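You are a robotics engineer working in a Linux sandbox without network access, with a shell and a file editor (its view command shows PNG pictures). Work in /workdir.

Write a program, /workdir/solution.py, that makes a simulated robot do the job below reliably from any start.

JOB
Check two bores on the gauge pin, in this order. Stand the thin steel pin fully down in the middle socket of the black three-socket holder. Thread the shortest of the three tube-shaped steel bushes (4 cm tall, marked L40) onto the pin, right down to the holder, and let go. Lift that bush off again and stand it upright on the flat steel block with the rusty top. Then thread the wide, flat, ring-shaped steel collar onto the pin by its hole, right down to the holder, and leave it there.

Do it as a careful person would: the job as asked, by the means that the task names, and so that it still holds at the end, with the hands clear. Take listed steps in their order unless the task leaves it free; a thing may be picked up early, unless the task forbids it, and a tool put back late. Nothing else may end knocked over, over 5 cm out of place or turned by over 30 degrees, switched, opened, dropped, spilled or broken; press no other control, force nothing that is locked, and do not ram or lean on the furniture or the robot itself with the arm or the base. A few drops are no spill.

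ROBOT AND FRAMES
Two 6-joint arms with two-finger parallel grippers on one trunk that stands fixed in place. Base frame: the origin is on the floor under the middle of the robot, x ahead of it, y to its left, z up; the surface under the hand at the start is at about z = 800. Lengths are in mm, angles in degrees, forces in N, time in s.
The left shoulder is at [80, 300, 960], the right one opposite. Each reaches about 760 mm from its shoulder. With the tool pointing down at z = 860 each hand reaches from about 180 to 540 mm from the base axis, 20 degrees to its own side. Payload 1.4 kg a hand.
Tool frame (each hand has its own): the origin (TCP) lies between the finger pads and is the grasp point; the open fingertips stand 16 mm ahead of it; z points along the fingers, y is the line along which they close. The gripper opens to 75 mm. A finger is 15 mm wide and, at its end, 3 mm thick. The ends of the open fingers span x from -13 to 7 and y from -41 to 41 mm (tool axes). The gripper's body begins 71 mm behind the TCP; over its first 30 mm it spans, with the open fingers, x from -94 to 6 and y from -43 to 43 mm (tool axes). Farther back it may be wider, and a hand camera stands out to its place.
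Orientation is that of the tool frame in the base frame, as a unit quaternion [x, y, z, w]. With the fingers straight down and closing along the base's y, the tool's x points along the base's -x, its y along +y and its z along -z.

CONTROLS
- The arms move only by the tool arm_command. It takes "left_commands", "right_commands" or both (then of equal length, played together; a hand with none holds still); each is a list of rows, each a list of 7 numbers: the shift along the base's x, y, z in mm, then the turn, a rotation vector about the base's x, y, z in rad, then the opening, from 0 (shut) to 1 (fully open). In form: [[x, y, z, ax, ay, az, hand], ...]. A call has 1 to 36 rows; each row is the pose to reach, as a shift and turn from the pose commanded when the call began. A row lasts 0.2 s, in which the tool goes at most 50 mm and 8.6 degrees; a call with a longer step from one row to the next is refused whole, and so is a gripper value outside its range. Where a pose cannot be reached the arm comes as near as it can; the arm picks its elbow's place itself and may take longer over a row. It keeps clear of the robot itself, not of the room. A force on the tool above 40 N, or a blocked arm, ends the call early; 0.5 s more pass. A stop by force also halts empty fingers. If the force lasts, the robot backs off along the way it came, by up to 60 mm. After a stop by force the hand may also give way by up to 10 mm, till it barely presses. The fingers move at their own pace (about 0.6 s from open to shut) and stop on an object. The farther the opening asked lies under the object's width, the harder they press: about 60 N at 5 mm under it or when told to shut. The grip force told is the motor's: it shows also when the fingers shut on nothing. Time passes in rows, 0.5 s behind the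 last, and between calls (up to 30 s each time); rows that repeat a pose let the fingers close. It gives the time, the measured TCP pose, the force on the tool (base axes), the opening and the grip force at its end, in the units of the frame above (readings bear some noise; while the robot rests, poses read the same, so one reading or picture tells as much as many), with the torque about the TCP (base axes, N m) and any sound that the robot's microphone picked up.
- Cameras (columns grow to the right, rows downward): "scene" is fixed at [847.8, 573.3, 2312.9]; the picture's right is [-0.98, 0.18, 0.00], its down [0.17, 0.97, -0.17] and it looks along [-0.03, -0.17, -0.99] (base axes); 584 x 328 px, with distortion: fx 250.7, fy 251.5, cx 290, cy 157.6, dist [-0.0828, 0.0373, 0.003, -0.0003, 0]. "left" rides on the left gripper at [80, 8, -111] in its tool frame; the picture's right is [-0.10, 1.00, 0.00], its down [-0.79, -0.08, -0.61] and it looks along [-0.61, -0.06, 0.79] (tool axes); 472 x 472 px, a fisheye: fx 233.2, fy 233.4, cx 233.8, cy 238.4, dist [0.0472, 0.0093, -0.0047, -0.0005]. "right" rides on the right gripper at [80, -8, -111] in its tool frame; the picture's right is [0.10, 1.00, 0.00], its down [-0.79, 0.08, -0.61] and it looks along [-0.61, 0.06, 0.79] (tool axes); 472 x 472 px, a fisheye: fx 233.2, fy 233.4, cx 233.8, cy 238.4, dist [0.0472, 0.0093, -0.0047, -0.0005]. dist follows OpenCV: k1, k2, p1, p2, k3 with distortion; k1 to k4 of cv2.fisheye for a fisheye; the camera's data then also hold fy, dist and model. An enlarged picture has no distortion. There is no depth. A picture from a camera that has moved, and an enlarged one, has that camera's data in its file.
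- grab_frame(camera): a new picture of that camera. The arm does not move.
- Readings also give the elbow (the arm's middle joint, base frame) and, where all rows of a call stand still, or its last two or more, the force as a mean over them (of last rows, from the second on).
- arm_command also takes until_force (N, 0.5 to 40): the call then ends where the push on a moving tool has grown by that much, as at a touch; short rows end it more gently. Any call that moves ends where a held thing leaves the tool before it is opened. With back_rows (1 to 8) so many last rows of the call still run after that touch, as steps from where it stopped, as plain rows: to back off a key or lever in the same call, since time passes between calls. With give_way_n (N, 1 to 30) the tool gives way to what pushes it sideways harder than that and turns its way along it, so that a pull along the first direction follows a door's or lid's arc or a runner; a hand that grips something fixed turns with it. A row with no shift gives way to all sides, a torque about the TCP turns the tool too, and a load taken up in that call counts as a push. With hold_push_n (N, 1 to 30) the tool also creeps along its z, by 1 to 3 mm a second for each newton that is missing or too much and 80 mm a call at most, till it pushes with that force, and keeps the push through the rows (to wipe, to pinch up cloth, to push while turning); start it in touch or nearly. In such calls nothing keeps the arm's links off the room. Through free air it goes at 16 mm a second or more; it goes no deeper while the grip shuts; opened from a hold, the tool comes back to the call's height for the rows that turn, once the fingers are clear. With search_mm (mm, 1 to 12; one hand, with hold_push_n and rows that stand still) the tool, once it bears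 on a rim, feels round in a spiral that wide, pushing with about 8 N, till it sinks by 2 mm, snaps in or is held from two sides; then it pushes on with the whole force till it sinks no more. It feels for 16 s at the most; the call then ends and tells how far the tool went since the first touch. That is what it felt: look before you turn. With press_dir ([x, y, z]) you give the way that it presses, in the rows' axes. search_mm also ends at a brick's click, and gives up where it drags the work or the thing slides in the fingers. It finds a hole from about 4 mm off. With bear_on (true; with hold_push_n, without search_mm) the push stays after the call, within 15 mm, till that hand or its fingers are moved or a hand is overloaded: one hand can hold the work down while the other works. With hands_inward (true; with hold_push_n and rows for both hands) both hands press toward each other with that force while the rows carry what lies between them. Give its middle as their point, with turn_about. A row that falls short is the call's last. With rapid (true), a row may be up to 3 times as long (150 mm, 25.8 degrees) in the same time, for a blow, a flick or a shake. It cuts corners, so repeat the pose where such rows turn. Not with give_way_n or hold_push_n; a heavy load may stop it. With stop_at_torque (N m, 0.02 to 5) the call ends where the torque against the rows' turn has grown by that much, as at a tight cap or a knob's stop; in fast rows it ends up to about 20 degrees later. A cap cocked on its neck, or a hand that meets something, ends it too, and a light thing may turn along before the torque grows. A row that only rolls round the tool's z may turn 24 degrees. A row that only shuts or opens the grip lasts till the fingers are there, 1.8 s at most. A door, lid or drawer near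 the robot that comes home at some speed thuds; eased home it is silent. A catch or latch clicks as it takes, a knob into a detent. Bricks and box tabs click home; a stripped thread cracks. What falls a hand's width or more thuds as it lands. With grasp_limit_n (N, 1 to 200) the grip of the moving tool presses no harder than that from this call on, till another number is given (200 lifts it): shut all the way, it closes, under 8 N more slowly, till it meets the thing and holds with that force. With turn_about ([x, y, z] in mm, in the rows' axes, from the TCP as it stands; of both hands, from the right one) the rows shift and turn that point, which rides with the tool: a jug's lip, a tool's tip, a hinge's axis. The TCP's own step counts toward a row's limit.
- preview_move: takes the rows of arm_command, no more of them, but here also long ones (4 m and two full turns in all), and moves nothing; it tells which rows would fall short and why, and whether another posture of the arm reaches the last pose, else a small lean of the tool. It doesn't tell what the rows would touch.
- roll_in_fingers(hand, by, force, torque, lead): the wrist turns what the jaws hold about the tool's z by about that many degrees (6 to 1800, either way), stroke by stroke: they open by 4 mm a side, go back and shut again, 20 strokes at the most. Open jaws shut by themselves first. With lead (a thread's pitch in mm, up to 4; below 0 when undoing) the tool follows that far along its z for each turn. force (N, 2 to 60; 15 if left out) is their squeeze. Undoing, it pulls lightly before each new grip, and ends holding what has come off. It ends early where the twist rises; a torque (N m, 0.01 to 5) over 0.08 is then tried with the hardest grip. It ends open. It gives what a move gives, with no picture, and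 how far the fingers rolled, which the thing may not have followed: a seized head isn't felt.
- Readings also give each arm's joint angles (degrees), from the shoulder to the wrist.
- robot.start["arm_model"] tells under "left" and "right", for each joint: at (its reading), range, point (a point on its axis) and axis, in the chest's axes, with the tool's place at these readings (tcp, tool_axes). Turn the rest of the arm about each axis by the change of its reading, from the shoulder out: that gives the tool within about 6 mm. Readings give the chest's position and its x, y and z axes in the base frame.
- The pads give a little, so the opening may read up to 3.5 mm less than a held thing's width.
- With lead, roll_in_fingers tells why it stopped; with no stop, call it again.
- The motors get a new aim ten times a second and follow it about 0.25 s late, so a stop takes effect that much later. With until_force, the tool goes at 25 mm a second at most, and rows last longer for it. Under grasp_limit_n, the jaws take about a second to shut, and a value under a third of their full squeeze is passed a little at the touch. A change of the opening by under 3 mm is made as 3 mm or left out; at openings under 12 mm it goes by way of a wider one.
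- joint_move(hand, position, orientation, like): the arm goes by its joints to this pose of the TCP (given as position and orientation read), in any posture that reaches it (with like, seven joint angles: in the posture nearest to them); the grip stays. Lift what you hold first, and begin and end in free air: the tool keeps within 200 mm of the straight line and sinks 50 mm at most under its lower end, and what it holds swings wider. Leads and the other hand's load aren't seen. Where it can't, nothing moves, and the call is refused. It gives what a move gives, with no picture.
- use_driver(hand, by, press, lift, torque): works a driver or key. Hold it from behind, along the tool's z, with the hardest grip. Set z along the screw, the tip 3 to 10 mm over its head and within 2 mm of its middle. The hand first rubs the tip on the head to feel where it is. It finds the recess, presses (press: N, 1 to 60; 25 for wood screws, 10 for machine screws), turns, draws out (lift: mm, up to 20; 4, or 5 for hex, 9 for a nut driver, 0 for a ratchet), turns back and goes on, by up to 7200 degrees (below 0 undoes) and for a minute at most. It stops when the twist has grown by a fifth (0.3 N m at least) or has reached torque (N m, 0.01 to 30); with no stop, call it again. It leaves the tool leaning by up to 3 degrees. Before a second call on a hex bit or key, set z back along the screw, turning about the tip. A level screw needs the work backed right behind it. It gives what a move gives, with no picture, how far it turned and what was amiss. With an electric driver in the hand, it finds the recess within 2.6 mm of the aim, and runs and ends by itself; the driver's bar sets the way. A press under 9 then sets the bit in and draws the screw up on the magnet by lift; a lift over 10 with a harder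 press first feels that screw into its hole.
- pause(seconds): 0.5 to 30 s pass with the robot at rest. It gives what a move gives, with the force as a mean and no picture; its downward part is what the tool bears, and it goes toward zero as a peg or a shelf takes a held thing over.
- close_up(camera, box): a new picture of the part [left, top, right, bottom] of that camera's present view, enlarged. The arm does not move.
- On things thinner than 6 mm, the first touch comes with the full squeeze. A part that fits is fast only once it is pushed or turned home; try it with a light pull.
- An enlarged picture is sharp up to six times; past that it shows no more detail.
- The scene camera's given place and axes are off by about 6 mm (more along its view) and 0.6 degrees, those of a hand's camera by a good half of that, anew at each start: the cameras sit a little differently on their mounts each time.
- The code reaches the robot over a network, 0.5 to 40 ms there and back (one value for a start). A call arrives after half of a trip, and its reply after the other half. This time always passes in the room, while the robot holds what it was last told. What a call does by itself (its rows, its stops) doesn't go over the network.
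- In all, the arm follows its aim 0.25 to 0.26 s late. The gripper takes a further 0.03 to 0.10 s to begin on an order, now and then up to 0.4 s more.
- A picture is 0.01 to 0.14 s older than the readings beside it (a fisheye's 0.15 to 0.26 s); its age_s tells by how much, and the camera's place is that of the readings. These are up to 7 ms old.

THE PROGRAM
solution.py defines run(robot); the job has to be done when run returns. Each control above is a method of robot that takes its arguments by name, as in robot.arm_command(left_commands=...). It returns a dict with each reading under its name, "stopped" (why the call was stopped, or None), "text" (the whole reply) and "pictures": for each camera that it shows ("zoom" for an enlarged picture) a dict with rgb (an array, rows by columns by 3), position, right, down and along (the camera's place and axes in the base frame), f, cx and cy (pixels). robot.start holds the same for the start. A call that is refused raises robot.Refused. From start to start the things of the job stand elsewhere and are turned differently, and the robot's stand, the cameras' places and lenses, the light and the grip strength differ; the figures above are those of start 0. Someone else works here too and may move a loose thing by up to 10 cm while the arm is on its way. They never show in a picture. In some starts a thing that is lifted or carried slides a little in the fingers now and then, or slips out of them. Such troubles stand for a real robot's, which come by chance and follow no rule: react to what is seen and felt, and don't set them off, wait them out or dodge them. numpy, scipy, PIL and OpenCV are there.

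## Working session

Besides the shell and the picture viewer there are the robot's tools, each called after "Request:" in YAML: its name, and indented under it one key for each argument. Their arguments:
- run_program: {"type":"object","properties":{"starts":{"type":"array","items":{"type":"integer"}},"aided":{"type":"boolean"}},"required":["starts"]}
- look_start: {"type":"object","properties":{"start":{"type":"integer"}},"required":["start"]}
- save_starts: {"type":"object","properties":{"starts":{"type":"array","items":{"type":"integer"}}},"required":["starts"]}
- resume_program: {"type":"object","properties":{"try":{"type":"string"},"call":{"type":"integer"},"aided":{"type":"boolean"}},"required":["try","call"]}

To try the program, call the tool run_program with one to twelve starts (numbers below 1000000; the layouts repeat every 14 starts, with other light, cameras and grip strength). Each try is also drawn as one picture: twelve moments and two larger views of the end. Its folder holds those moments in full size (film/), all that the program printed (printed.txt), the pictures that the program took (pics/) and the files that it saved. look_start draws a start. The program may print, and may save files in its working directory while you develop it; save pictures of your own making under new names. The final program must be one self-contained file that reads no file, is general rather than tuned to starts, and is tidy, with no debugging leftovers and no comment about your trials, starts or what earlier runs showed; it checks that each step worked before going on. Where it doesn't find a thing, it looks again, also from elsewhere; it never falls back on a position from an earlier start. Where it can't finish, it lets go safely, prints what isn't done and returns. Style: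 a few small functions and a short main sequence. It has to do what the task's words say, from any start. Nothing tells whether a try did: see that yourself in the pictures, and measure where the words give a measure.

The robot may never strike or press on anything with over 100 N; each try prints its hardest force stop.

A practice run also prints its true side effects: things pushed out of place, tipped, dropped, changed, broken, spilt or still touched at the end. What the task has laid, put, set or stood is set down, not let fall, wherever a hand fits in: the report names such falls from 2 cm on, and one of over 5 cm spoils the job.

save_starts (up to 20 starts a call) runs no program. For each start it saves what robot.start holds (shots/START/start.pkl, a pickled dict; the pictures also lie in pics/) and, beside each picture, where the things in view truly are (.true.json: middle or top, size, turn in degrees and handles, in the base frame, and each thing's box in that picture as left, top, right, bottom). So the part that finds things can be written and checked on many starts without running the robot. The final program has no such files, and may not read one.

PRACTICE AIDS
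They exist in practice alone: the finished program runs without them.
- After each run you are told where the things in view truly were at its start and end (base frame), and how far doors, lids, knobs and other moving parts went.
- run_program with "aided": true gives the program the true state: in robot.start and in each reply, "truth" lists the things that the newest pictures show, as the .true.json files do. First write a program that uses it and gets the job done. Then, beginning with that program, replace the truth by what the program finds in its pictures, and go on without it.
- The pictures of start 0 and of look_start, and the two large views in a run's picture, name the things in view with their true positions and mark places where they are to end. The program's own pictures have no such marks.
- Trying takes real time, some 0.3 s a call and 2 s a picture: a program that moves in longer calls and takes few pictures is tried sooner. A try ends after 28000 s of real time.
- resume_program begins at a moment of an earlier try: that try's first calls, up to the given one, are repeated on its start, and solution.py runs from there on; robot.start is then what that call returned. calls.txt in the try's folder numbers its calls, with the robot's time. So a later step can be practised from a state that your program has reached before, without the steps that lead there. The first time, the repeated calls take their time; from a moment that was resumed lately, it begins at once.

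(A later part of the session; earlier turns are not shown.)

```bash
cd /workdir && wc -l src/*.py && cat src/d_steps.py
```

```text
  408 src/a_vision.py
  185 src/b_arm.py
  219 src/c_bench.py
  270 src/d_steps.py
 1082 total


# ---------------------------------------------------------------- handling

def approach(bench, arm, shape, grip):
    """Bring the open fingers round a thing; returns the thing's pose for this grip."""
    arm.gap = gap_for(shape, grip)
    arm.travel(bench.best_pose(arm, shape, bench.where(shape), grip)[1])
    bench.spot(arm, bench.seats[shape][0] if shape in bench.seats else shape)
    where = bench.where(shape)
    _, goal = bench.best_pose(arm, shape, where, grip)
    top = where[2, 3] + (shape.radius if lies(where) else shape.height)
    arm.reach(moved(goal, UP * (top + 28 - goal[2, 3])))
    bench.look(arm, shape)
    for _ in range(4):
        arm.reach(goal)
        bench.look(arm, shape)
        note("grasp error", arm.pose[:3, 3] - goal[:3, 3])
        if norm(arm.pose[:3, 3] - goal[:3, 3]) < 2.5:
            return goal @ grip
    raise Trouble(f"the fingers don't get round the {shape.name}")


def pick(bench, shape, target):
    """Take a thing with the arm and grip that suit its target; returns the arm."""
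    loose, expected = shape not in bench.seats, bench.where(shape)
    if lies(expected):
        target = bench.refuge = bench.rescue(shape, expected)
    cost, arm, grip = bench.plan(shape, expected, target)
    note("plan", shape.name, arm.side, cost, "pitch", pitch_of(grip), target[:3, 3].round(), lies(target))
    if cost > 100:
        raise Trouble(f"no hand gets at the {shape.name}")
    try:
        where = approach(bench, arm, shape, grip)
        if shape is BUSH and loose and not lies(where) and is_longer(arm, where):
            raise Trouble("this bush is one of the longer two")
        arm.held, arm.grip = shape, inv(arm.pose) @ where
        arm.jaws(0)
        note("width", arm.read("gripper_width"))
        if not arm.holds():
            raise Trouble(f"missed the {shape.name}")
    except Trouble:
        if shape in bench.places:
            bench.misses.append((shape, expected))
        raise
    finally:
        bench.forget(shape)
    if loose and not lies(where):
        bench.refuge = upright(*where[:2, 3])
        bench.vacant.setdefault(shape, bench.refuge)
    if shape is BUSH:
        bench.misses += [(BUSH, at) for _, at in bench.others] * 4
    start = arm.pose
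    for rise in () if loose else (4, 9, 15, 22, 30, 38):  # short steps keep the bore off the pin
        arm.follow(moved(start, UP * rise), step=5)
        note("rise", arm.pose[:3, 3] - start[:3, 3])
    arm.follow(arm.aloft(arm.pose), step=10)
    return arm


def is_longer(arm, where):
    """Whether the bush between the open fingers looks more like one of the longer two."""
    things = [(bush, moved(where, UP * (BUSH.height - bush.height))) for bush in BUSHES]
    view = arm.view(things, 5)
    qualities = [view.fit(bush, at, (1, 1))[0] for bush, at in things]
    note("lengths", np.array(qualities), view=view, fits=things[:1])
    return max(qualities) > qualities[0] + 0.01


def check_grip(arm):
    """Find the held thing in the fingers, where it may have slid."""
    view = arm.view([(arm.held, arm.load)], 20)
    quality, seen = view.find(arm.held, arm.load, (4, 6), 18)
    note("grip", quality, view=view, fits=[(arm.held, seen)], diff=(arm.load, seen))
    if quality < FOUND:
        raise Trouble(f"can't see the {arm.held.name} in the fingers")
    arm.grip = inv(arm.pose) @ seen


def lower(bench, arm, base, foot, entry, room):
    """Lower the held thing's foot to a point in short steps, steering by sight.

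    It passes the height of entry only within room mm of the middle.
    """
    for _ in range(30):
        bench.look(arm, base)
        height, aside, push = arm.load[2, 3], apart(arm.load, pose(foot)), arm.read("force")[2]
        note("lower", arm.load[:3, 3] - foot, np.degrees(arm.load[:2, 2]), arm.read("force"))
        if height - foot[2] < (5 if push > 6 else 2) and aside < room + 3:
            return
        if push > 12:
            break
        if height < entry - 2:
            goal = max(height - 12, foot[2] - 1)
        elif aside < room:
            goal = max(height - 10, min(entry + 2, height - 4), foot[2] - 1)
        else:
            goal = min(height, max(height - 10, (height + entry + 4) / 2))
        grip = leaned(arm.held, arm.grip, pose(foot))
        arm.follow(pose([*foot[:2], goal], righted(arm.pose @ grip)[:3, :3]) @ inv(grip), step=5)
    raise Trouble(f"the {arm.held.name} doesn't go down on the {base.name}")


def dip(bench, arm, mouth, inward):
    """Slide the leaning pin's low edge along the socket's mouth till it catches."""
    for _ in range(14):
        miss = mouth - arm.load[:3, 3]
        short, height = miss @ inward, -miss[2]
        note("dip", np.array([short, miss @ arm.pose[:3, 1], height]), arm.read("force"))
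        if short < 1.2 and height < -0.5:
            return
        if short < -0.8:
            break
        ahead = min(2, 4 - short) if height < 1.5 else -short
        shift = miss * [1, 1, 0] + ahead * inward - UP * (height + 1 if height > 1.2 else 0.7)
        arm.follow(moved(arm.pose, shift), step=2)
        bench.look(arm, HOLDER, load=False)
    raise Trouble("the pin doesn't catch in the socket")


def sink(bench, arm, mouth, floor):
    """Right the dipped pin about the socket's mouth and let it down."""
    for drop in (3, 4, 6, 6, 6, 5, 4, 3):
        left = arm.load[2, 3] - floor
        if left < 1:
            break
        righting = turn_between(arm.load, righted(arm.load))
        shares = np.linspace(0, 1, int(norm(righting) / 0.025) + 2)[1:]
        arm.follow(*(moved(swung(arm.pose, mouth, righting * share), -UP * min(drop, left + 1) * share)
                     for share in shares), step=2)
        bench.look(arm, HOLDER, load=False)
        note("sink", arm.load[:3, 3] - mouth, np.degrees(arm.load[:2, 2]), arm.read("force"))
    if arm.load[2, 3] > mouth[2] - 10:
        raise Trouble("the pin doesn't go down its socket")


def let_go(arm):
    gap, arm.held = gap_for(arm.held, arm.grip), None
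    arm.jaws(gap)
    arm.follow(arm.aloft(arm.pose), step=10)


def put(bench, arm, base, height):
    shape = arm.held
    check_grip(arm)
    above = moved(bench.where(base), UP * height)
    arm.travel(bench.best_pose(arm, shape, above, leaned(shape, arm.grip, above))[1])
    bench.spot(arm, base)
    check_grip(arm)
    seat = bench.where(base)[:3, 3] + UP * height
    if shape is PIN:
        mouth, inward = seat + UP * (base.height - height), np.cross(UP, arm.pose[:3, 1])
        lower(bench, arm, base, mouth - 4.5 * inward + 0.7 * UP, mouth[2], 2.5)
        dip(bench, arm, mouth, inward)
        sink(bench, arm, mouth, seat[2])
    elif base is HOLDER:
        lower(bench, arm, base, seat, bench.where(PIN)[2, 3] + PIN.height, (shape.bore - PIN.radius) / 2)
    else:
        lower(bench, arm, base, seat, seat[2], 4)
    arm.follow(moved(arm.pose, UP * max(-5, seat[2] - 2 - arm.load[2, 3])), step=2)
    bench.seats[shape] = base, height
    let_go(arm)
    check_seat(bench, arm, shape)


def check_seat(bench, arm, shape):
    """See that a thing stands fully down where it was put."""
    base, height = bench.seats[shape]
    shown = Tube(shape.name, shape.tone, shape.radius, shape.bore, shape.height + height - base.height)
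    for _ in range(3):
        view = arm.view([(base, bench.where(base)), (shape, bench.where(shape))], 20)
        top = view.find(base, bench.where(base), (6, 3), 20)[1] @ pose(UP * base.height)
        quality, seen = view.find(shown, top, (3, 0.5), 15)
        note("seat", shape.name, quality, view=view, fits=[(shown, seen)], diff=(top, seen))
        x, y, z = (inv(top) @ seen)[:3, 3]
        if quality > 0.5 and abs(z) < 5 and np.hypot(x, y) < max(0, shape.bore - PIN.radius) + 5:
            return
        arm.follow(moved(arm.pose, 15 * UP))
        arm.rest()
    if quality > 0.5 and z > 0:
        bench.seats[shape] = base, height + z
    raise Trouble(f"the {shape.name} doesn't stand right on the {base.name}")


def recover(arm):
    """Get clear of the things after trouble, keeping hold of what is still in the fingers."""
    arm.offset, arm.lean = np.zeros(3), np.eye(3)
    arm.rest()
    if arm.held and not arm.holds():
        let_go(arm)
    else:
        arm.follow(arm.aloft(arm.pose), step=10)


def set_aside(bench, arm):
    """Leave the held thing on a free spot of the table, lowering it by feel."""
    shape, spot = arm.held, bench.refuge
    for look in (True, False):
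        _, goal = bench.best_pose(arm, shape, spot, leaned(shape, arm.grip, spot))
        arm.travel(goal)
        if look:
            check_grip(arm)
    arm.reach(moved(goal, 18 * UP))
    for _ in range(10):
        arm.follow(pose([*goal[:2, 3], arm.pose[2, 3] - 4], goal[:3, :3]), step=2)
        note("aside", arm.pose[:3, 3] - goal[:3, 3], np.degrees(arm.load[:2, 2]), arm.read("force"))
        if arm.read("force")[2] > 3.5:
            break
    bench.places[shape] = spot
    let_go(arm)


# ------------------------------------------------------------------ the job

def transfer(bench, shape, base, height):
    """Take a thing and stand it so high over a base's foot; False if it had to be set aside first."""
    arm = next((arm for arm in bench.arms if arm.held), None)
    if not arm or base not in bench.places:
        bench.survey(shape, base)
    arm = arm or pick(bench, shape, moved(bench.where(base), UP * height))
    if not -15 < pitch_of(arm.grip) < 52:
        set_aside(bench, arm)
        return False
    put(bench, arm, base, height)
    return True


def begin(bench):
    for arm in bench.arms:
        arm.park()
        arm.calibrate()
    return True


def finish(bench):
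    for arm in bench.arms:
        if arm.held:
            set_aside(bench, arm)
        arm.park()
    return True


def persist(bench, action, *arguments):
    """Try an action a few times, clearing up after trouble; tells whether it worked."""
    bench.before = None
    for attempt in range(8):
        try:
            for arm in bench.arms if attempt else ():
                recover(arm)
            if action(bench, *arguments):
                return True
        except (Trouble, bench.robot.Refused) as trouble:
            print(f"Trouble: {trouble}")
            note("TROUBLE", trouble)
    return False


STEPS = [("stand the pin in the middle socket", PIN, HOLDER, 6),
         ("thread the L40 bush onto the pin", BUSH, HOLDER, HOLDER.height),
         ("stand that bush on the block", BUSH, BLOCK, BLOCK.height),
         ("thread the collar onto the pin", COLLAR, HOLDER, HOLDER.height)]


def run(robot):
    bench, steps = Bench(robot), list(STEPS)
    persist(bench, begin)
    while steps and persist(bench, transfer, *steps[0][1:]):
        steps.pop(0)
    persist(bench, finish)
    print("Not done: " + "; ".join(step[0] for step in steps) if steps else "Done.")
```

```bash
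cd /workdir && cat src/b_arm.py
```

```text
# -------------------------------------------------------------------- arms

def tool_axes(yaw, pitch):
    """Fingers down, leaning outward by pitch, heading along yaw (degrees)."""
    return Rotation.from_euler("yz", [180 - pitch, yaw], degrees=True).as_matrix()


def hand_points(gap):
    """Points on the fingers (gap mm apart), the body and the camera, in tool axes."""
    y = gap / 2
    rims = [[(6.5, y + 22, -50), (6.5, y + 7, -9), (6.5, y + 3, 16), (-6.5, y + 3, 16),
             (-36, y + 12, -25), (-90, y + 22, -45), (-94, 0, -71)],
            [(6.5, y, 16), (-6.5, y, 16), (-36, y, -25), (-90, y, -45)],
            [(60, 28, -95), (100, 28, -95), (100, 0, -95)],
            [(100, 28, -95), (100, 28, -130), (100, 0, -130)]]
    points = np.vstack([line(p, q)[::4, :3] for rim in rims for p, q in zip(rim, rim[1:])])
    return np.vstack([points, points * [1, -1, 1]])


OPEN_HAND = hand_points(75)


def width_in(shape, grip):
    """A thing's width between the fingers."""
    return shape.height if abs(grip[1, 2]) > 0.7 else 2 * shape.radius


def gap_for(shape, grip):
    return min(75, width_in(shape, grip) + 24)


def aloft(hand, grip):
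    """The pose above the hand's in which hand and load clear everything on the table."""
    lowest = min(carry(hand, OPEN_HAND)[:, 2].min(), (hand @ grip)[2, 3])
    return moved(hand, UP * max(0, SAFE - lowest))


class Chain:
    """An arm's kinematics, for many poses at once."""

    def __init__(self, start, side):
        model, chest = start["arm_model"][side], np.array(start["chest position"])
        self.free = np.ptp(model["range"], axis=1) > 0
        self.home, self.limits = (np.radians(model[key])[self.free] for key in ("at", "range"))
        self.points = np.array(model["point"])[self.free] + chest
        self.axes = np.array(model["axis"])[self.free]
        self.tool = pose(model["tcp"] + chest, np.transpose(model["tool_axes"]))

    def forward(self, joints):
        """Tool positions, rotations and Jacobians (a radian counts as 200 mm)."""
        rotation, shift = np.tile(np.eye(3), (len(joints), 1, 1)), np.zeros((len(joints), 3))
        axes, points = [], []
        for axis, point, angles in zip(self.axes, self.points, (joints - self.home).T):
            axes.append(rotation @ axis)
            points.append(rotation @ point + shift)
            rotation = rotation @ turn(np.outer(angles, axis))
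            shift = points[-1] - rotation @ point
        tip = rotation @ self.tool[:3, 3] + shift
        jacobian = np.dstack([np.c_[np.cross(a, tip - p), 200 * a] for a, p in zip(axes, points)])
        return tip, rotation @ self.tool[:3, :3], jacobian

    def strain(self, positions, rotations):
        """A cost per pose: near 0 if it is easy to reach, large if out of reach."""
        joints = np.tile(self.home, (len(positions), 1))
        for _ in range(25):
            tip, rotation, jacobian = self.forward(joints)
            twist = Rotation.from_matrix(rotations @ rotation.swapaxes(1, 2)).as_rotvec()
            miss, back = np.c_[positions - tip, 200 * twist], jacobian.swapaxes(1, 2)
            step = np.linalg.solve(back @ jacobian + 100 * np.eye(6), back @ miss[..., None])[..., 0]
            step /= np.maximum(1, abs(step).max(1, keepdims=True) / 0.4)
            joints = np.clip(joints + step, *self.limits.T)
        room = np.degrees(abs(joints[..., None] - self.limits).min(2))
        wanted = np.array([10, 10, 65, 20, 20, 15])
        return 2 * norm(miss, axis=1) + 15 * (np.maximum(0, 1 - room / wanted) ** 2).sum(1)


class Arm:
    """An arm whose pose is its reading, corrected by what its camera last saw."""

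    def __init__(self, robot, side):
        self.robot, self.side, self.reply = robot, side, robot.start
        self.sign = 1 if side == "left" else -1
        self.chain, self.lens = Chain(robot.start, side), robot.start["pictures"][side]
        self.offset, self.lean = np.zeros(3), np.eye(3)
        self.mount = inv(self.pose) @ camera_pose(self.lens)
        self.gap, self.held, self.grip = 75, None, None

    def read(self, name):
        return np.array(self.reply[f"{self.side}_{name}"])

    @property
    def pose(self):
        rotation = Rotation.from_quat(self.read("orientation")).as_matrix()
        return pose(self.read("position") + self.offset, self.lean @ rotation)

    @property
    def load(self):
        """The pose of the thing in the fingers."""
        return self.pose @ self.grip

    def holds(self):
        return bool(self.held) and abs(self.read("gripper_width") + 1 - width_in(self.held, self.grip)) < 3

    def correct(self, seen, true):
        """Take in that what was seen at one pose truly is at another."""
        fix, before = true @ inv(seen), self.pose[:3, 3]
        self.offset = self.offset + carry(fix, before) - before
        self.lean = fix[:3, :3] @ self.lean
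        note("total", self.offset, np.degrees(turn_between(np.eye(4), self.lean)), quiet=norm(turn_between(np.eye(4), self.lean)) < 0.1)

    def strain(self, goals):
        return self.chain.strain(goals[:, :3, 3] - self.offset, self.lean.T @ goals[:, :3, :3])

    def follow(self, *goals, step=40):
        """Move along straight lines through the goals, by up to step mm a row."""
        start, rows = self.pose, [np.zeros(6)]
        for goal in goals:
            last, end = rows[-1], np.r_[goal[:3, 3] - start[:3, 3], turn_between(start, goal)]
            count = int(max(norm((end - last)[:3]) / step, norm((end - last)[3:]) / 0.12)) + 1
            rows += list(np.linspace(last, end, count + 1)[1:])
        commands = [[*map(float, row), self.gap / 75] for row in rows[1:] + rows[-1:]]
        self.reply = self.robot.arm_command(**{f"{self.side}_commands": commands})
        if self.reply["stopped"]:
            raise Trouble(f"the {self.side} arm was stopped: {self.reply['stopped']}")

    def reach(self, goal, step=10):
        """Move to a goal and make up for the lag of the soft joints."""
        for _ in range(4):
            self.follow(goal, step=step)
            if norm(goal[:3, 3] - self.pose[:3, 3]) < 1.2:
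                break

    def jaws(self, gap):
        self.gap = gap
        self.follow(self.pose)

    def aloft(self, goal):
        return aloft(goal, self.grip if self.held else np.eye(4))

    def heading(self, point):
        """The direction from the shoulder to a point."""
        return np.arctan2(*(point - self.chain.points[0])[1::-1])

    def rest(self):
        for _ in range(5):
            before = self.read("position")
            self.reply = self.robot.pause(seconds=0.5)
            if norm(self.read("position") - before) < 1:
                break

    def travel(self, goal):
        """Go over the things to above a goal; a wide turn goes by way of an easy posture."""
        if norm(turn_between(self.pose, goal)) > 1.9:
            way = (self.pose + goal)[:3, 3] / 2
            easy = pose(way, tool_axes(np.degrees(self.heading(way)), 25))
            self.follow(self.aloft(self.pose), moved(self.aloft(easy), 20 * UP), step=30)
        self.follow(self.aloft(self.pose), self.aloft(goal), step=30)
        self.rest()

    def park(self):
        """Clear the fixed camera's view; a load stays over the table."""
        x, y = (350, 340) if self.held else (230, 400)
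        self.travel(pose([x, y * self.sign, 960], tool_axes(30 * self.sign, 0)))

    def view(self, things, margin):
        """An enlarged picture of the things and of margin mm around them."""
        camera = self.pose @ self.mount
        local = np.vstack([carry(inv(camera) @ where, shape.edges((inv(where) @ camera)[:3, 3])[:, :3])
                           for shape, where in things])
        aside = norm(local[:, :2], axis=1, keepdims=True) + 1e-6
        pixels = self.lens["f"] * np.arctan2(aside, local[:, 2:]) * local[:, :2] / aside
        pixels += [self.lens["cx"], self.lens["cy"]]
        half = np.ptp(pixels, axis=0).max() / 2 + self.lens["f"] * margin / norm(local, axis=1).mean()
        half = np.clip(half, 40, 130)
        middle = np.clip((pixels.min(0) + pixels.max(0)) / 2, half + 10, len(self.lens["rgb"]) - half - 10)
        return View(zoom(self.robot, self.side, middle - half, middle + half), camera)

    def calibrate(self):
        """Find how the camera truly sits on the hand, from the fingers in its picture."""
        view = self.view([(Fingers(), self.pose)], 3)
        quality, fingers = view.find(Fingers(), self.pose, (5, 0.5), 8)
        if quality > FOUND:
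            self.mount = inv(fingers) @ view.camera
```

```bash
cd /workdir && cat src/c_bench.py
```

```text
# --------------------------------------------------------------- the bench

class Bench:
    """Where the things are, and the two arms."""

    def __init__(self, robot):
        self.robot = robot
        self.arms = [Arm(robot, "left"), Arm(robot, "right")]
        self.places = {}  # things on the table: their poses
        self.seats = {}  # things on a base: the base and the height over its foot
        self.others = []  # further bushes, as obstacles
        self.misses = []  # finds that proved wrong
        self.before = None  # the scene before the present step
        self.vacant = {}  # where things were first taken from the table
        self.refuge = None  # where the held thing can be left

    def where(self, shape):
        if shape not in self.seats:
            return self.places[shape]
        base, height = self.seats[shape]
        return moved(self.places[base], UP * height)

    def obstacles(self, but):
        return self.others + [(shape, self.where(shape))
                              for shape in {*self.places, *self.seats} - {but}]

    def forget(self, shape):
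        self.places.pop(shape, None)
        self.seats.pop(shape, None)

    def views(self, scene):
        """The fixed camera's view, then the free hands' views from place after place."""
        yield scene, (10, 2)
        for arm in (arm for arm in self.arms if not arm.held):
            for x, y in ((380, 240), (450, 220), (450, 50), (380, 30)):
                arm.travel(pose([x, y * arm.sign, 980], tool_axes(-10 * arm.sign, 20)))
                yield arm.view([(BLOCK, upright(x + 20, y * arm.sign))], 100), (15, 4)
            arm.park()

    def survey(self, *wanted):
        """Find the things on the table anew, looking on until the wanted ones are there."""
        for arm in self.arms:
            arm.park()
        scene = scene_view(self.robot)
        busy = {*self.seats, *(arm.held for arm in self.arms)}
        wanted = {*wanted, *(base for base, _ in self.seats.values())} - busy
        finds = [(0.5, shape, where) for shape, where in self.places.items()]
        for tube in wanted & {PIN, BUSH} if self.before else ():
            finds += self.rated(tube, scene.scan_fallen(tube, (10, 2), self.before))
        self.before = self.before or scene
        for view, slack in self.views(scene):
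            bushes = view.scan(BUSH, slack)
            finds += [(0, LONG_BUSH, where) for score, where in bushes if score > 0.5]
            for shape in {HOLDER, BLOCK, STUB, PIN, COLLAR, BUSH} - busy:
                finds += self.rated(shape, bushes if shape is BUSH else view.scan(shape, slack))
            self.sort_out(finds)
            for ring in wanted & {BUSH, COLLAR} if HOLDER in self.places else ():
                if scene.find(ring, moved(self.where(HOLDER), UP * HOLDER.height), (6, 1), 12, 20)[0] > 0.5:
                    self.forget(ring)
                    self.seats[ring] = HOLDER, HOLDER.height
            note("survey", {s.name: w[:2, 3].round().tolist() + ["lying"] * int(lies(w)) for s, w in self.places.items()}, [w[:2, 3].round().tolist() for s, w in self.others], [s.name for s in self.seats], view=view, fits=self.places.items())
            if wanted <= {*self.places, *self.seats}:
                return
        raise Trouble("not found: " + ", ".join(shape.name for shape in wanted - {*self.places}))

    def rated(self, shape, finds):
        """The finds worth trying, rated down where they are far off or have proved wrong."""
        for score, where in finds:
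            doubt = 0.15 * sum(other is shape and lies(at) == lies(where) and apart(at, where) < 35
                               for other, at in self.misses)
            if score > max(0.5, 0.4 + doubt):
                yield score - doubt - norm(where[:2, 3]) / 4000, shape, where

    def sort_out(self, finds):
        """Give each shape its best find that is clear of the others, the bases first."""
        self.places, self.others = {}, []
        for _, shape, where in sorted(finds, key=lambda find: (isinstance(find[1], Tube), -find[0])):
            where = settled(shape, where)
            if any(other.distance(carry(inv(at), middle(shape, where))) < 8
                   for other, at in [*self.places.items(), *self.others]):
                continue
            if shape is LONG_BUSH:
                self.others.append((shape, where))
            else:
                self.places.setdefault(shape, where)

    def best_pose(self, arm, shape, where, grip):
        """The cost and the hand's pose that best hold a round thing at a place."""
        if lies(where):
            asides, ways = 0, (0, np.pi)
            frames = [lying(shape, *middle(shape, where)[:2], yaw_of(where, 2) + end) @ upright(0, 0, spin, 0)
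                      for end in ways for spin in ways]
        else:
            asides = np.radians(np.arange(-130, 131, 10))
            spins = arm.heading(where[:3, 3]) + asides - yaw_of(inv(grip)) + np.pi
            frames = [pose(where[:3, 3], turn(UP * spin)) for spin in spins]
        goals = np.array(frames) @ inv(grip)
        cost = self.cost(arm, shape, goals, grip) + 2 * asides ** 2
        return cost.min(), goals[cost.argmin()]

    def cost(self, arm, shape, goals, grip):
        """How hard each pose of the hand is to reach, and how near it comes to other things."""
        above = np.array([aloft(goal, grip) for goal in goals])
        cost = arm.strain(np.vstack([goals, above])).reshape(2, -1).max(0)
        hand = hand_points(gap_for(shape, grip))
        points = np.array([carry(goal, hand) for goal in goals])
        cost += 10 * np.exp((TABLE - points[:, hand[:, 2] < -20, 2].min(1)) / 8)
        for other, at in self.obstacles(shape):
            room = other.distance(carry(inv(at), points)).min(1)
            cost += 10 * np.exp(-room / 5) + 100 * (room < 2)
        return cost

    def plan(self, shape, where, target):
        """The cost, arm and grip that best serve both to pick a thing and to put it."""
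        options = []
        for arm, grip in product(self.arms, grips(shape, where, target)):
            costs = (self.best_pose(arm, shape, where, grip)[0],
                     self.best_pose(arm, shape, target, leaned(shape, grip, target))[0])
            options.append((sum(costs) + abs(pitch_of(grip)) / 20, arm, grip))
        return min(options, key=lambda option: option[0])

    def rescue(self, shape, where):
        """Where to take a fallen thing: upright if the hand can turn so far, else to lie more handily."""
        spots = [self.roomy(shape, spot) for spot in self.vacant.values()]
        options = [(self.plan(shape, where, spot)[0], spot) for spot in spots]
        if min(cost for cost, _ in options) > 35:
            for spot, yaw in product(spots, np.radians(np.arange(0, 180, 20))):
                laid = lying(shape, *spot[:2, 3], yaw)
                options.append((self.plan(shape, where, laid)[0] + self.plan(shape, laid, spot)[0], laid))
        return min(options, key=lambda option: option[0])[1]

    def roomy(self, shape, spot):
        """The place with the most room close to a spot of the table."""
        near = SPOTS[norm(SPOTS - spot[:3, 3], axis=1) < 50]
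        room = np.min([other.distance(carry(inv(at), near)) for other, at in self.obstacles(shape)], axis=0)
        return pose(near[np.argmax(np.minimum(room, 90) - norm(near - spot[:3, 3], axis=1) / 4)])

    def spot(self, arm, shape):
        """A first, wide look at a thing after travelling there."""
        where = self.where(shape)
        view = arm.view([(shape, where)], 50)
        quality, seen = view.find(shape, where, (7, 3), 55, 160)
        if shape is HOLDER:
            about = upright(0, 0, np.pi, 0)
            other = view.fit(shape, seen @ about, (3, 2))
            if other[0] > quality:
                (quality, seen), where = other, where @ about
        note("spot", shape.name, quality, view=view, fits=[(shape, seen)], diff=(where, seen))
        if quality < FOUND:
            self.misses.append((shape, self.places.pop(shape)))
            raise Trouble(f"the {shape.name} is not where it seemed to be")
        self.places[shape] = where if apart(where, seen) < 35 else settled(shape, seen)
        arm.correct(seen, stood(shape, self.where(shape), seen))

    def look(self, arm, shape, load=True):
        """Correct the arm's pose by a thing close by, and its grip by the thing it holds."""
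        things = [(shape, self.where(shape))] + [(arm.held, arm.load) for _ in [0] if arm.held and load]
        view = arm.view(things, 8)
        seen = [track(view, s, where, wider=s is shape) for s, where in things]
        note("look", np.array([view.fit(s, w, (.1, .1))[0] for (s, _), w in zip(things, seen)]), view=view, fits=[(s, w) for (s, _), w in zip(things, seen)], diffs=[(a[1], b) for a, b in zip(things, seen)])
        if arm.held and load:
            arm.grip = inv(arm.pose) @ seen[1]
        arm.correct(seen[0], stood(shape, things[0][1], seen[0]))


def grips(shape, where, target):
    """The poses that a thing may have in the fingers on its way to a target.

    A lying thing is taken with the fingertips: aslant to be stood up,
    across its middle or by its two ends to be laid elsewhere.
    """
    height, shy, pitches, rolls = GRIP_HEIGHT[shape], 0, range(0, 46, 5), [0]
    if lies(where):
        height, shy, pitches = shape.height * 2 / 3, 19.5 - shape.radius, (-50, -45)
    if lies(target):
        height, pitches, rolls = shape.height / 2, (-90, -75, -60, -45), (0, np.pi / 2)
    return [inv(pose(UP * height, turn([roll, 0, 0]) @ tool_axes(0, pitch)) @ pose(-UP * shy))
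            for pitch, roll in product(pitches, rolls)]


def pitch_of(grip):
    """How far the fingers lean outward when the thing in them is upright."""
    return np.degrees(np.copysign(np.arccos(np.clip(-grip[2, 2], -1, 1)), -grip[0, 2]))


def leaned(shape, grip, target):
    """The grip to plan with, so that a thing comes to its target leaning where that helps.

    The pin enters its tight socket aslant; a bush that is stood on the table
    drops flat by itself, which keeps a steep hand off the table.
    """
    if lies(target):
        lean = 0
    elif target[2, 3] > TABLE:
        lean = 10 * (shape is PIN)
    else:
        lean = (np.clip(pitch_of(grip), -30, 40) - pitch_of(grip)) * (shape is BUSH)
    return moved(grip, 0, [0, np.radians(lean), 0])


def stood(shape, where, seen):
    """A thing's place, with a round thing turned as it was seen."""
    return pose(where[:3, 3], righted(seen, where[:3, 2])[:3, :3]) if isinstance(shape, Tube) else where


def track(view, shape, guess, wider):
    """A thing's pose near a guess; after a poor fit it may be sought more widely."""
    quality, seen = view.find(shape, guess, (3, 2), 10, 20)
    if wider and quality < 0.6:
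        other = view.find(shape, guess, (7, 3), 15, 100)
        note("wider", shape.name, quality, other[0], diff=(seen, other[1]))
        if other[0] > quality + 0.08:
            quality, seen = other
    if quality < FOUND:
        note("lost", shape.name, quality, view=view, fits=[(shape, seen)], diff=(guess, seen))
        raise Trouble(f"lost sight of the {shape.name}")
    return seen
```

```bash
cd /workdir && cat src/a_vision.py
```

```text
"""Check two bores on the gauge pin.

Things are found by fitting their outlines to camera pictures. The arms are
soft and misread their pose, so every grasp and every placing is steered by
the hand's own camera, relative to the thing itself.
Poses are 4x4 matrices, lengths mm; a thing's origin is the middle of its foot.
"""
from itertools import cycle, product

import cv2
import numpy as np
from scipy.spatial.transform import Rotation

TABLE = 800.0
SAFE = TABLE + 95  # clears all that stands on the table
FOUND = 0.4  # share of an outline that must lie on edges
UP = np.array([0.0, 0.0, 1.0])
SPOTS = np.array([[x, y, TABLE] for x in range(280, 730, 15) for y in range(-405, 410, 15)])
inv, norm = np.linalg.inv, np.linalg.norm


class Trouble(Exception):
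    """A step did not go as planned."""


# ---------------------------------------------------------------- geometry

def turn(vector):
    return Rotation.from_rotvec(vector).as_matrix()


def turn_between(start, end):
    return Rotation.from_matrix(end[:3, :3] @ start[:3, :3].T).as_rotvec()


def pose(position, rotation=np.eye(3)):
    result = np.eye(4)
    result[:3, :3], result[:3, 3] = rotation, position
    return result


def moved(start, shift, vector=(0, 0, 0)):
    return pose(start[:3, 3] + shift, turn(vector) @ start[:3, :3])


def swung(start, point, vector):
    """A pose turned about a point."""
    return pose(point + turn(vector) @ (start[:3, 3] - point), turn(vector) @ start[:3, :3])


def carry(frame, points):
    return np.asarray(points) @ frame[:3, :3].T + frame[:3, 3]


def upright(x, y, yaw=0.0, z=TABLE):
    return pose([x, y, z], turn(UP * yaw))


def lying(tube, x, y, yaw):
    """The pose of a tube on its side, with its middle over a point of the table."""
    return upright(x, y, yaw, TABLE + tube.radius) @ pose([-tube.height / 2, 0, 0], turn([0, np.pi / 2, 0]))


def lies(frame):
    return frame[2, 2] < 0.5


def righted(frame, axis=UP):
    """A pose turned the shortest way till its z is along an axis."""
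    return moved(frame, 0, Rotation.align_vectors([axis], [frame[:3, 2]])[0].as_rotvec())


def middle(shape, where):
    return carry(where, UP * shape.height / 2)


def yaw_of(frame, axis=0):
    return np.arctan2(frame[1, axis], frame[0, axis])


def settled(shape, frame):
    """The nearest pose in which a thing rests on the table."""
    if lies(frame):
        return lying(shape, *middle(shape, frame)[:2], yaw_of(frame, 2))
    return upright(*frame[:2, 3], yaw_of(frame))


def apart(a, b):
    return norm(a[:2, 3] - b[:2, 3])


# ------------------------------------------------------------------ shapes
# edges(eye) lists the outline seen from eye: a point and a direction per mm.
# tone is the colour of the top's patches against the table's, with its tolerance
# (logarithms of brightness, red over green, green over blue).

DARK = ((-1.0, 0.02, 0.0), (0.6, 0.08, 0.1))
RUSTY = ((-0.2, 0.2, 0.06), (0.6, 0.14, 0.1))
STEEL = ((-0.6, 0.03, 0.02), (1.5, 0.1, 0.1))
BRIGHT = ((-0.1, 0.0, 0.0), (0.7, 0.08, 0.1))


def arc(radius, z, first=0.0, last=2 * np.pi, x=0.0):
    count = int((last - first) * radius) + 1
    angle = first + (last - first) * (np.arange(count) + 0.5) / count
    c, s, o = np.cos(angle), np.sin(angle), np.zeros(count)
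    return np.c_[x + radius * c, radius * s, o + z, -s, c, o]


def line(start, end):
    span = np.subtract(end, start)
    count = int(norm(span)) + 1
    return np.c_[start + np.outer((np.arange(count) + 0.5) / count, span),
                 np.tile(span / norm(span), (count, 1))]


class Tube:
    """A chamfered cylinder, solid if its bore is 0."""
    grain, yaws, chamfer = 1.5, [0.0], 0.8

    def __init__(self, name, tone, radius, bore, height):
        self.name, self.tone = name, tone
        self.radius, self.bore, self.height = radius, bore, height
        self.patches = [(0, 0, height)]

    def edges(self, eye):
        r, h, c = self.radius, self.height, self.chamfer
        half = np.arccos(min(1, r / norm(eye[:2])))
        sides = np.arctan2(eye[1], eye[0]) + np.array([-half, half])
        parts = [arc(r, z, *sides) for z in (c, h - c)]
        parts += [line([x, y, 1], [x, y, h - 1])
                  for x, y in zip(r * np.cos(sides), r * np.sin(sides))]
        if not 0 < eye[2] < h:
            parts += [arc(rim, h * (eye[2] > 0)) for rim in (r - c, self.bore) if rim]
        return np.vstack(parts)

    def side(self, eye):
        """A grid of points, 1 mm apart, on the side that faces eye."""
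        facing = np.arctan2(eye[1], eye[0])
        return np.array([arc(self.radius, z, facing - 1, facing + 1)[:, :3]
                         for z in range(3, self.height - 2)])

    def distance(self, points):
        return np.maximum(norm(points[..., :2], axis=-1) - self.radius,
                          abs(points[..., 2] - self.height / 2) - self.height / 2)


class Box:
    """A cuboid with round holes (x, radius) in its top."""
    grain, yaws, bevel = 2.0, np.radians(np.arange(0, 180, 6)), 0.3

    def __init__(self, name, tone, length, width, height, holes=()):
        self.name, self.tone, self.height, self.holes = name, tone, height, holes
        self.half = np.array([length, width]) / 2
        self.radius = norm(self.half)
        self.patches = [(length / 3, 0, height), (-length / 3, 0, height)]

    def edges(self, eye):
        (a, b), h = self.half - self.bevel, self.height - self.bevel
        corners = [(a, b), (-a, b), (-a, -b), (a, -b), (a, b)]
        facing = [eye[1] > b, eye[0] < -a, eye[1] < -b, eye[0] > a]
        parts = [arc(radius, self.height, x=x) for x, radius in self.holes]
        for i, (p, q) in enumerate(zip(corners, corners[1:])):
            parts.append(line([*p, h], [*q, h]))
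            if facing[i]:
                parts.append(line([*p, 0], [*q, 0]))
            if facing[i] or facing[i - 1]:
                parts.append(line([*p, 0], [*p, h]))
        return np.vstack(parts)

    def distance(self, points):
        return np.maximum((abs(points[..., :2]) - self.half).max(-1),
                          points[..., 2] - self.height)


class Fingers:
    """The open fingers' outline as the hand's camera sees it, in tool axes."""
    grain, height = 0.7, 0
    knots = np.array([[6.5, 49.4, -23], [6.5, 44.45, -9.3], [6.5, 40.1, 16],
                      [6.5, 37.5, 16], [-6.5, 37.5, 16], [-30.4, 37.5, -17]])

    def edges(self, eye):
        return np.vstack([line(p, q)
                          for knots in (self.knots, self.knots * [1, -1, 1])
                          for p, q in zip(knots, knots[1:])])


HOLDER = Box("holder", DARK, 130, 44, 30, [(-40, 8.12), (0, 8.62), (40, 9.12)])
BLOCK = Box("block", RUSTY, 100, 60, 35)
PIN = Tube("pin", BRIGHT, 8.44, 0, 60)
COLLAR = Tube("collar", STEEL, 30, 18.8, 22)
BUSHES = [Tube(f"bush L{height}", STEEL, 20, 13.3, height) for height in (40, 50, 60)]
BUSH, LONG_BUSH = BUSHES[0], BUSHES[-1]
STUB = Tube("stub's flange", STEEL, 37, 0, 12)
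GRIP_HEIGHT = {PIN: 52, BUSH: 28, COLLAR: 21}


# ------------------------------------------------------------------ vision

def camera_pose(picture):
    axes = np.array([picture["right"], picture["down"], picture["along"]]).T
    return pose(picture["position"], Rotation.from_matrix(axes).as_matrix())


class View:
    """An undistorted picture, with the pose of the camera that took it."""

    def __init__(self, picture, camera):
        self.camera, self.eye, self.f = camera, camera[:3, 3], picture["f"]
        self.centre = np.array([picture["cx"], picture["cy"]])
        self.rgb = picture["rgb"].astype(np.float32)
        self.smooth = cv2.GaussianBlur(self.rgb, (0, 0), 0.7)
        steps = norm(np.diff(cv2.blur(self.smooth, (1, 7)), axis=1), axis=2)
        self.noise = 1.5 * np.median(steps) + 0.3

    def project(self, points):
        local = carry(inv(self.camera), points)
        return self.centre + self.f * local[..., :2] / np.maximum(local[..., 2:], 1)

    def zoom_at(self, where):
        """Pixels per mm at a pose."""
        return self.f / max(carry(inv(self.camera), where[:3, 3])[2], 50)

    def outline(self, shape, where):
        """The outline's points, their pixels, and its normals in the picture."""
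        edges = shape.edges(carry(inv(where), self.eye))
        points = carry(where, edges[:, :3])
        pixels = self.project(points)
        along = self.project(points + 0.1 * edges[:, 3:] @ where[:3, :3].T) - pixels
        length = norm(along, axis=1) + 1e-9
        spaced = np.diff(np.cumsum(length) // (0.1 * shape.grain * self.zoom_at(where)), prepend=-1) > 0
        return points[spaced], pixels[spaced], (along[:, ::-1] * [1, -1] / length[:, None])[spaced]

    def crossings(self, pixels, normals, reach):
        """Offsets and strengths (0 to 1) of the sharp edges along each normal."""
        steps = np.arange(-reach - 4, reach + 4.1, 0.5)
        across = pixels[:, None] + steps[:, None] * normals[:, None]
        along = normals[:, None, ::-1] * [-1, 1]
        colour = np.mean([cv2.remap(self.smooth, np.float32(across + k * along), None,
                                    cv2.INTER_LINEAR, borderMode=cv2.BORDER_REPLICATE)
                          for k in range(-3, 4)], axis=0)
        fine = norm(colour[:, 10:-6] - colour[:, 6:-10], axis=2) / 2
        wide = norm(colour[:, 16:] - colour[:, :-16], axis=2) / 8
        a, b, c = fine[:, :-2], fine[:, 1:-1], fine[:, 2:]
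        offsets = steps[9:-9] + np.clip((a - c) / np.minimum(a - 2 * b + c, -1e-6), -1, 1) / 4
        inside = ((pixels > 3) & (pixels < np.subtract(self.rgb.shape[1::-1], 4))).all(1)
        sharp = np.maximum(b - wide[:, 1:-1], 0) * (b >= a) * (b > c) * inside[:, None]
        return offsets, sharp ** 2 / (sharp ** 2 + self.noise ** 2)

    def fit(self, shape, guess, slack):
        """Pull a pose onto the edges; slack is its doubt (mm, degrees).

        Returns the share of the outline that lies on edges, and the pose.
        """
        prior = np.diag(np.repeat([slack[0], np.radians(slack[1])], 3) ** -2.0)
        where = guess
        for width in (1, 0.7, 0.5, 0.35, 0.25, 0.2):
            width = max(0.7, width * self.zoom_at(guess))
            points, pixels, normals = self.outline(shape, where)
            offsets, strength = self.crossings(pixels, normals, np.ceil(3 * width + 1))
            motions = [*np.eye(3), *(np.cross(e, points - where[:3, 3]) for e in np.eye(3))]
            slopes = np.array([((self.project(points + 1e-4 * m) - pixels) * normals).sum(1)
                               for m in motions]).T / 1e-4
            gone = np.r_[where[:3, 3] - guess[:3, 3], turn_between(guess, where)]
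            step = np.zeros(6)
            for _ in range(6):
                match = strength * np.exp(-0.5 * ((offsets - (slopes @ step)[:, None]) / width) ** 2)
                weight = match ** 2 / ((match ** 2).sum(1, keepdims=True) + 0.1) / (2 * width) ** 2
                step = np.linalg.solve(slopes.T * weight.sum(1) @ slopes + prior,
                                       slopes.T @ (weight * offsets).sum(1) - prior @ gone)
            where = moved(where, step[:3], step[3:])
        return match.max(1).mean(), where

    def directions(self, scale):
        """A scaled-down map of sharp edges, as cosine and sine of twice their angle."""
        small = cv2.resize(self.rgb, None, fx=scale, fy=scale, interpolation=cv2.INTER_AREA)
        (gx, gy), wide = ([cv2.Sobel(cv2.GaussianBlur(small, (0, 0), blur), -1, *axis) / 8
                           for axis in ((1, 0), (0, 1))] for blur in (0.8, 2.5))
        power = (gx * gx + gy * gy).sum(2) + 1e-6
        sharp = np.maximum(np.sqrt(power) - norm(np.dstack(wide), axis=2), 0) ** 2
        weight = sharp / (sharp + np.median(power) + 0.1) / power
        return np.dstack([(gx * gx - gy * gy).sum(2) * weight, 2 * (gx * gy).sum(2) * weight])

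    def seek(self, shape, guesses, reach):
        """Slide each guess across the picture by up to reach mm; best matches first."""
        scale = min(1, 1 / shape.grain / np.median([self.zoom_at(g) for g in guesses]))
        field, border = self.directions(scale), 400
        size = field.shape[1::-1]
        field = np.pad(field, ((border, border), (border, border), (0, 0)))
        matches = []
        for guess in guesses:
            _, pixels, normals = self.outline(shape, guess)
            cells = np.round((pixels + 0.5) * scale - 0.5).astype(int)
            room = int(reach * self.zoom_at(guess) * scale) + 1
            low, high = cells.min(0), cells.max(0) + 1
            if min(low) - room < -border or max(high - size) + room > border:
                continue
            stencil = np.zeros((*(high - low)[::-1], 2), np.float32)
            a, b = normals.T
            np.add.at(stencil, tuple((cells - low).T[::-1]), np.c_[a * a - b * b, 2 * a * b])
            (u0, v0), (u1, v1) = low + border - room, high + border + room
            scores = cv2.matchTemplate(field[v0:v1, u0:u1], stencil, cv2.TM_CCORR)
            _, score, _, spot = cv2.minMaxLoc(scores)
            shift = self.camera[:3, :2] @ np.subtract(spot, room) / scale / self.zoom_at(guess)
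            ray = guess[:3, 3] - self.eye
            matches.append((score / len(cells), swung(guess, self.eye, np.cross(ray, shift) / (ray @ ray))))
        return [where for _, where in sorted(matches, key=lambda m: -m[0])]

    def scatter(self, shape, poses, count, alike=3):
        """The first so many poses, with only a few at any one spot of the picture."""
        kept, spots = [], np.zeros((0, 2))
        for where in poses:
            spot = self.project([middle(shape, where)])
            if len(kept) < count and sum(norm(spots - spot, axis=1) < 12 * self.zoom_at(where)) < alike:
                kept, spots = kept + [where], np.r_[spots, spot]
        return kept

    def find(self, shape, guess, slack, reach, tries=40):
        """The best fit within reach mm of a guess, tried at many distances and tilts.

        Two further rounds go on from the best places so far.
        """
        ray = (guess[:3, 3] - self.eye) / norm(guess[:3, 3] - self.eye)
        fits, shifts, spread = [self.fit(shape, guess, slack)], [0], np.radians(slack[1])
        for draws in np.random.default_rng(0).normal(size=(3, tries, 4)):
            guesses = [moved(guess, shift + ray * draw[0] * slack[0], draw[1:] * spread)
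                       for shift, draw in zip(cycle(shifts), draws)]
            starts = self.scatter(shape, self.seek(shape, guesses, reach), tries // 20)
            fits += [self.fit(shape, start, slack) for start in starts]
            fits.sort(key=lambda fit: (0.1 * norm((fit[1] - guess)[:3, 2]) / spread) ** 2 - fit[0])
            shifts, reach = [middle(shape, at) - middle(shape, guess) for _, at in fits[:3]], min(reach, 10)
        return fits[0]

    def sample(self, image, points):
        """An image's values at a grid of points, not a number outside of it."""
        return cv2.remap(image, np.float32(self.project(points)), None,
                         cv2.INTER_LINEAR, borderValue=(np.nan,) * 3)

    def suits(self, shape, patches):
        """How well (0 to 1) the colour at each point would suit a thing's top."""
        size = int(25 * self.zoom_at(pose(SPOTS.mean(0))))
        soft = np.log(cv2.blur(self.rgb, (size, size)) + 1)
        table, tops = (self.sample(soft, [points])[0] for points in (SPOTS, patches))
        red, green, blue = (tops - np.nanmedian(table, axis=0)).T
        misfit = (np.c_[green, red - green, green - blue] - shape.tone[0]) / shape.tone[1]
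        return np.nan_to_num(np.exp(-0.5 * (misfit ** 4).sum(1)))

    def hunt(self, shape, guesses, slack):
        """Fits of a thing resting on the table, from guesses up to 35 mm off."""
        for guess in self.scatter(shape, self.seek(shape, guesses, 35), 30, 2) if guesses else []:
            ray, drop = guess[:3, 3] - self.eye, (settled(shape, guess) - guess)[2, 3]
            yield self.fit(shape, settled(shape, moved(guess, ray * drop / ray[2])), slack)

    def scan(self, shape, slack):
        """Places on the table where a thing of this shape may stand, with their scores."""
        cells = coarse(SPOTS[self.suits(shape, SPOTS + UP * shape.height) > 0.5])
        guesses = [upright(x, y, yaw) for x, y in cells for yaw in shape.yaws]
        return [(quality * self.suits(shape, carry(where, shape.patches)).mean(), where)
                for quality, where in self.hunt(shape, guesses, slack)]

    def scan_fallen(self, tube, slack, before):
        """Places where a tube may have come to lie since an earlier view, with their scores.

        There the picture has changed, and its shading runs along the tube.
        """
        change = norm(self.smooth - before.smooth, axis=2)
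        change = np.float32(change > 4 * np.median(change) + 2)
        cells = coarse(SPOTS[self.sample(cv2.blur(change, (15, 15)), [SPOTS + UP * tube.radius])[0] > 0.4])
        finds = []
        for yaws in np.radians(np.arange(0, 180, 7.5)).reshape(4, -1):
            guesses = [lying(tube, x, y, yaw) for x, y in cells for yaw in yaws]
            for quality, where in self.hunt(tube, guesses, slack):
                side = carry(where, tube.side(carry(inv(where), self.eye)))
                colour = self.sample(self.smooth, side)
                along, across = (np.mean(np.diff(colour, axis=axis) ** 2) for axis in (0, 1))
                note("fallen", quality, across / along, self.sample(change, side).mean(), middle(tube, where).round(), np.degrees(yaw_of(where, 2)).round(), quiet=quality < 0.4)
                if across > 3.5 * along and self.sample(change, side).mean() > 0.5:
                    finds.append((quality + 0.3, where))
        return finds


def coarse(spots):
    return np.unique(np.round(spots[:, :2] / 50) * 50, axis=0)


def scene_view(robot):
    """The whole work area from the fixed camera, stitched from enlarged pictures."""
    whole = robot.start["pictures"]["scene"]
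    camera, frame = camera_pose(whole), np.array(whole["rgb"].shape[1::-1])
    pixels = View(whole, camera).project(np.vstack([SPOTS, SPOTS + 70 * UP]))
    size = frame * np.clip(whole["f"] / 1500, 1 / 6, 1)
    low = np.clip(pixels.min(0) - 3, 0, frame - size)
    high = np.clip(pixels.max(0) + 3 - size, low, frame - size)
    columns, rows = map(np.linspace, low, high, np.ceil((high - low) / (size - 4)).astype(int) + 1)
    tiles = [zoom(robot, "scene", (u, v), (u, v) + size) for u in columns for v in rows]
    f = tiles[0]["f"]
    shifts = [-np.array([tile["cx"], tile["cy"]]) * f / tile["f"] for tile in tiles]
    corner = np.min(shifts, axis=0)
    rgb = np.zeros((*(np.ptp(shifts, axis=0) + frame).astype(int)[::-1], 3), np.uint8)
    for tile, shift in zip(tiles, shifts):
        cv2.warpAffine(tile["rgb"], np.c_[np.eye(2) * f / tile["f"], shift - corner],
                       rgb.shape[1::-1], rgb, borderMode=cv2.BORDER_TRANSPARENT)
    return View({"rgb": rgb, "f": f, "cx": -corner[0], "cy": -corner[1]}, camera)


def zoom(robot, camera, low, high):
    box = [round(float(edge)) for edge in (*low, *high)]
    return robot.close_up(camera=camera, box=box)["pictures"]["zoom"]
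```

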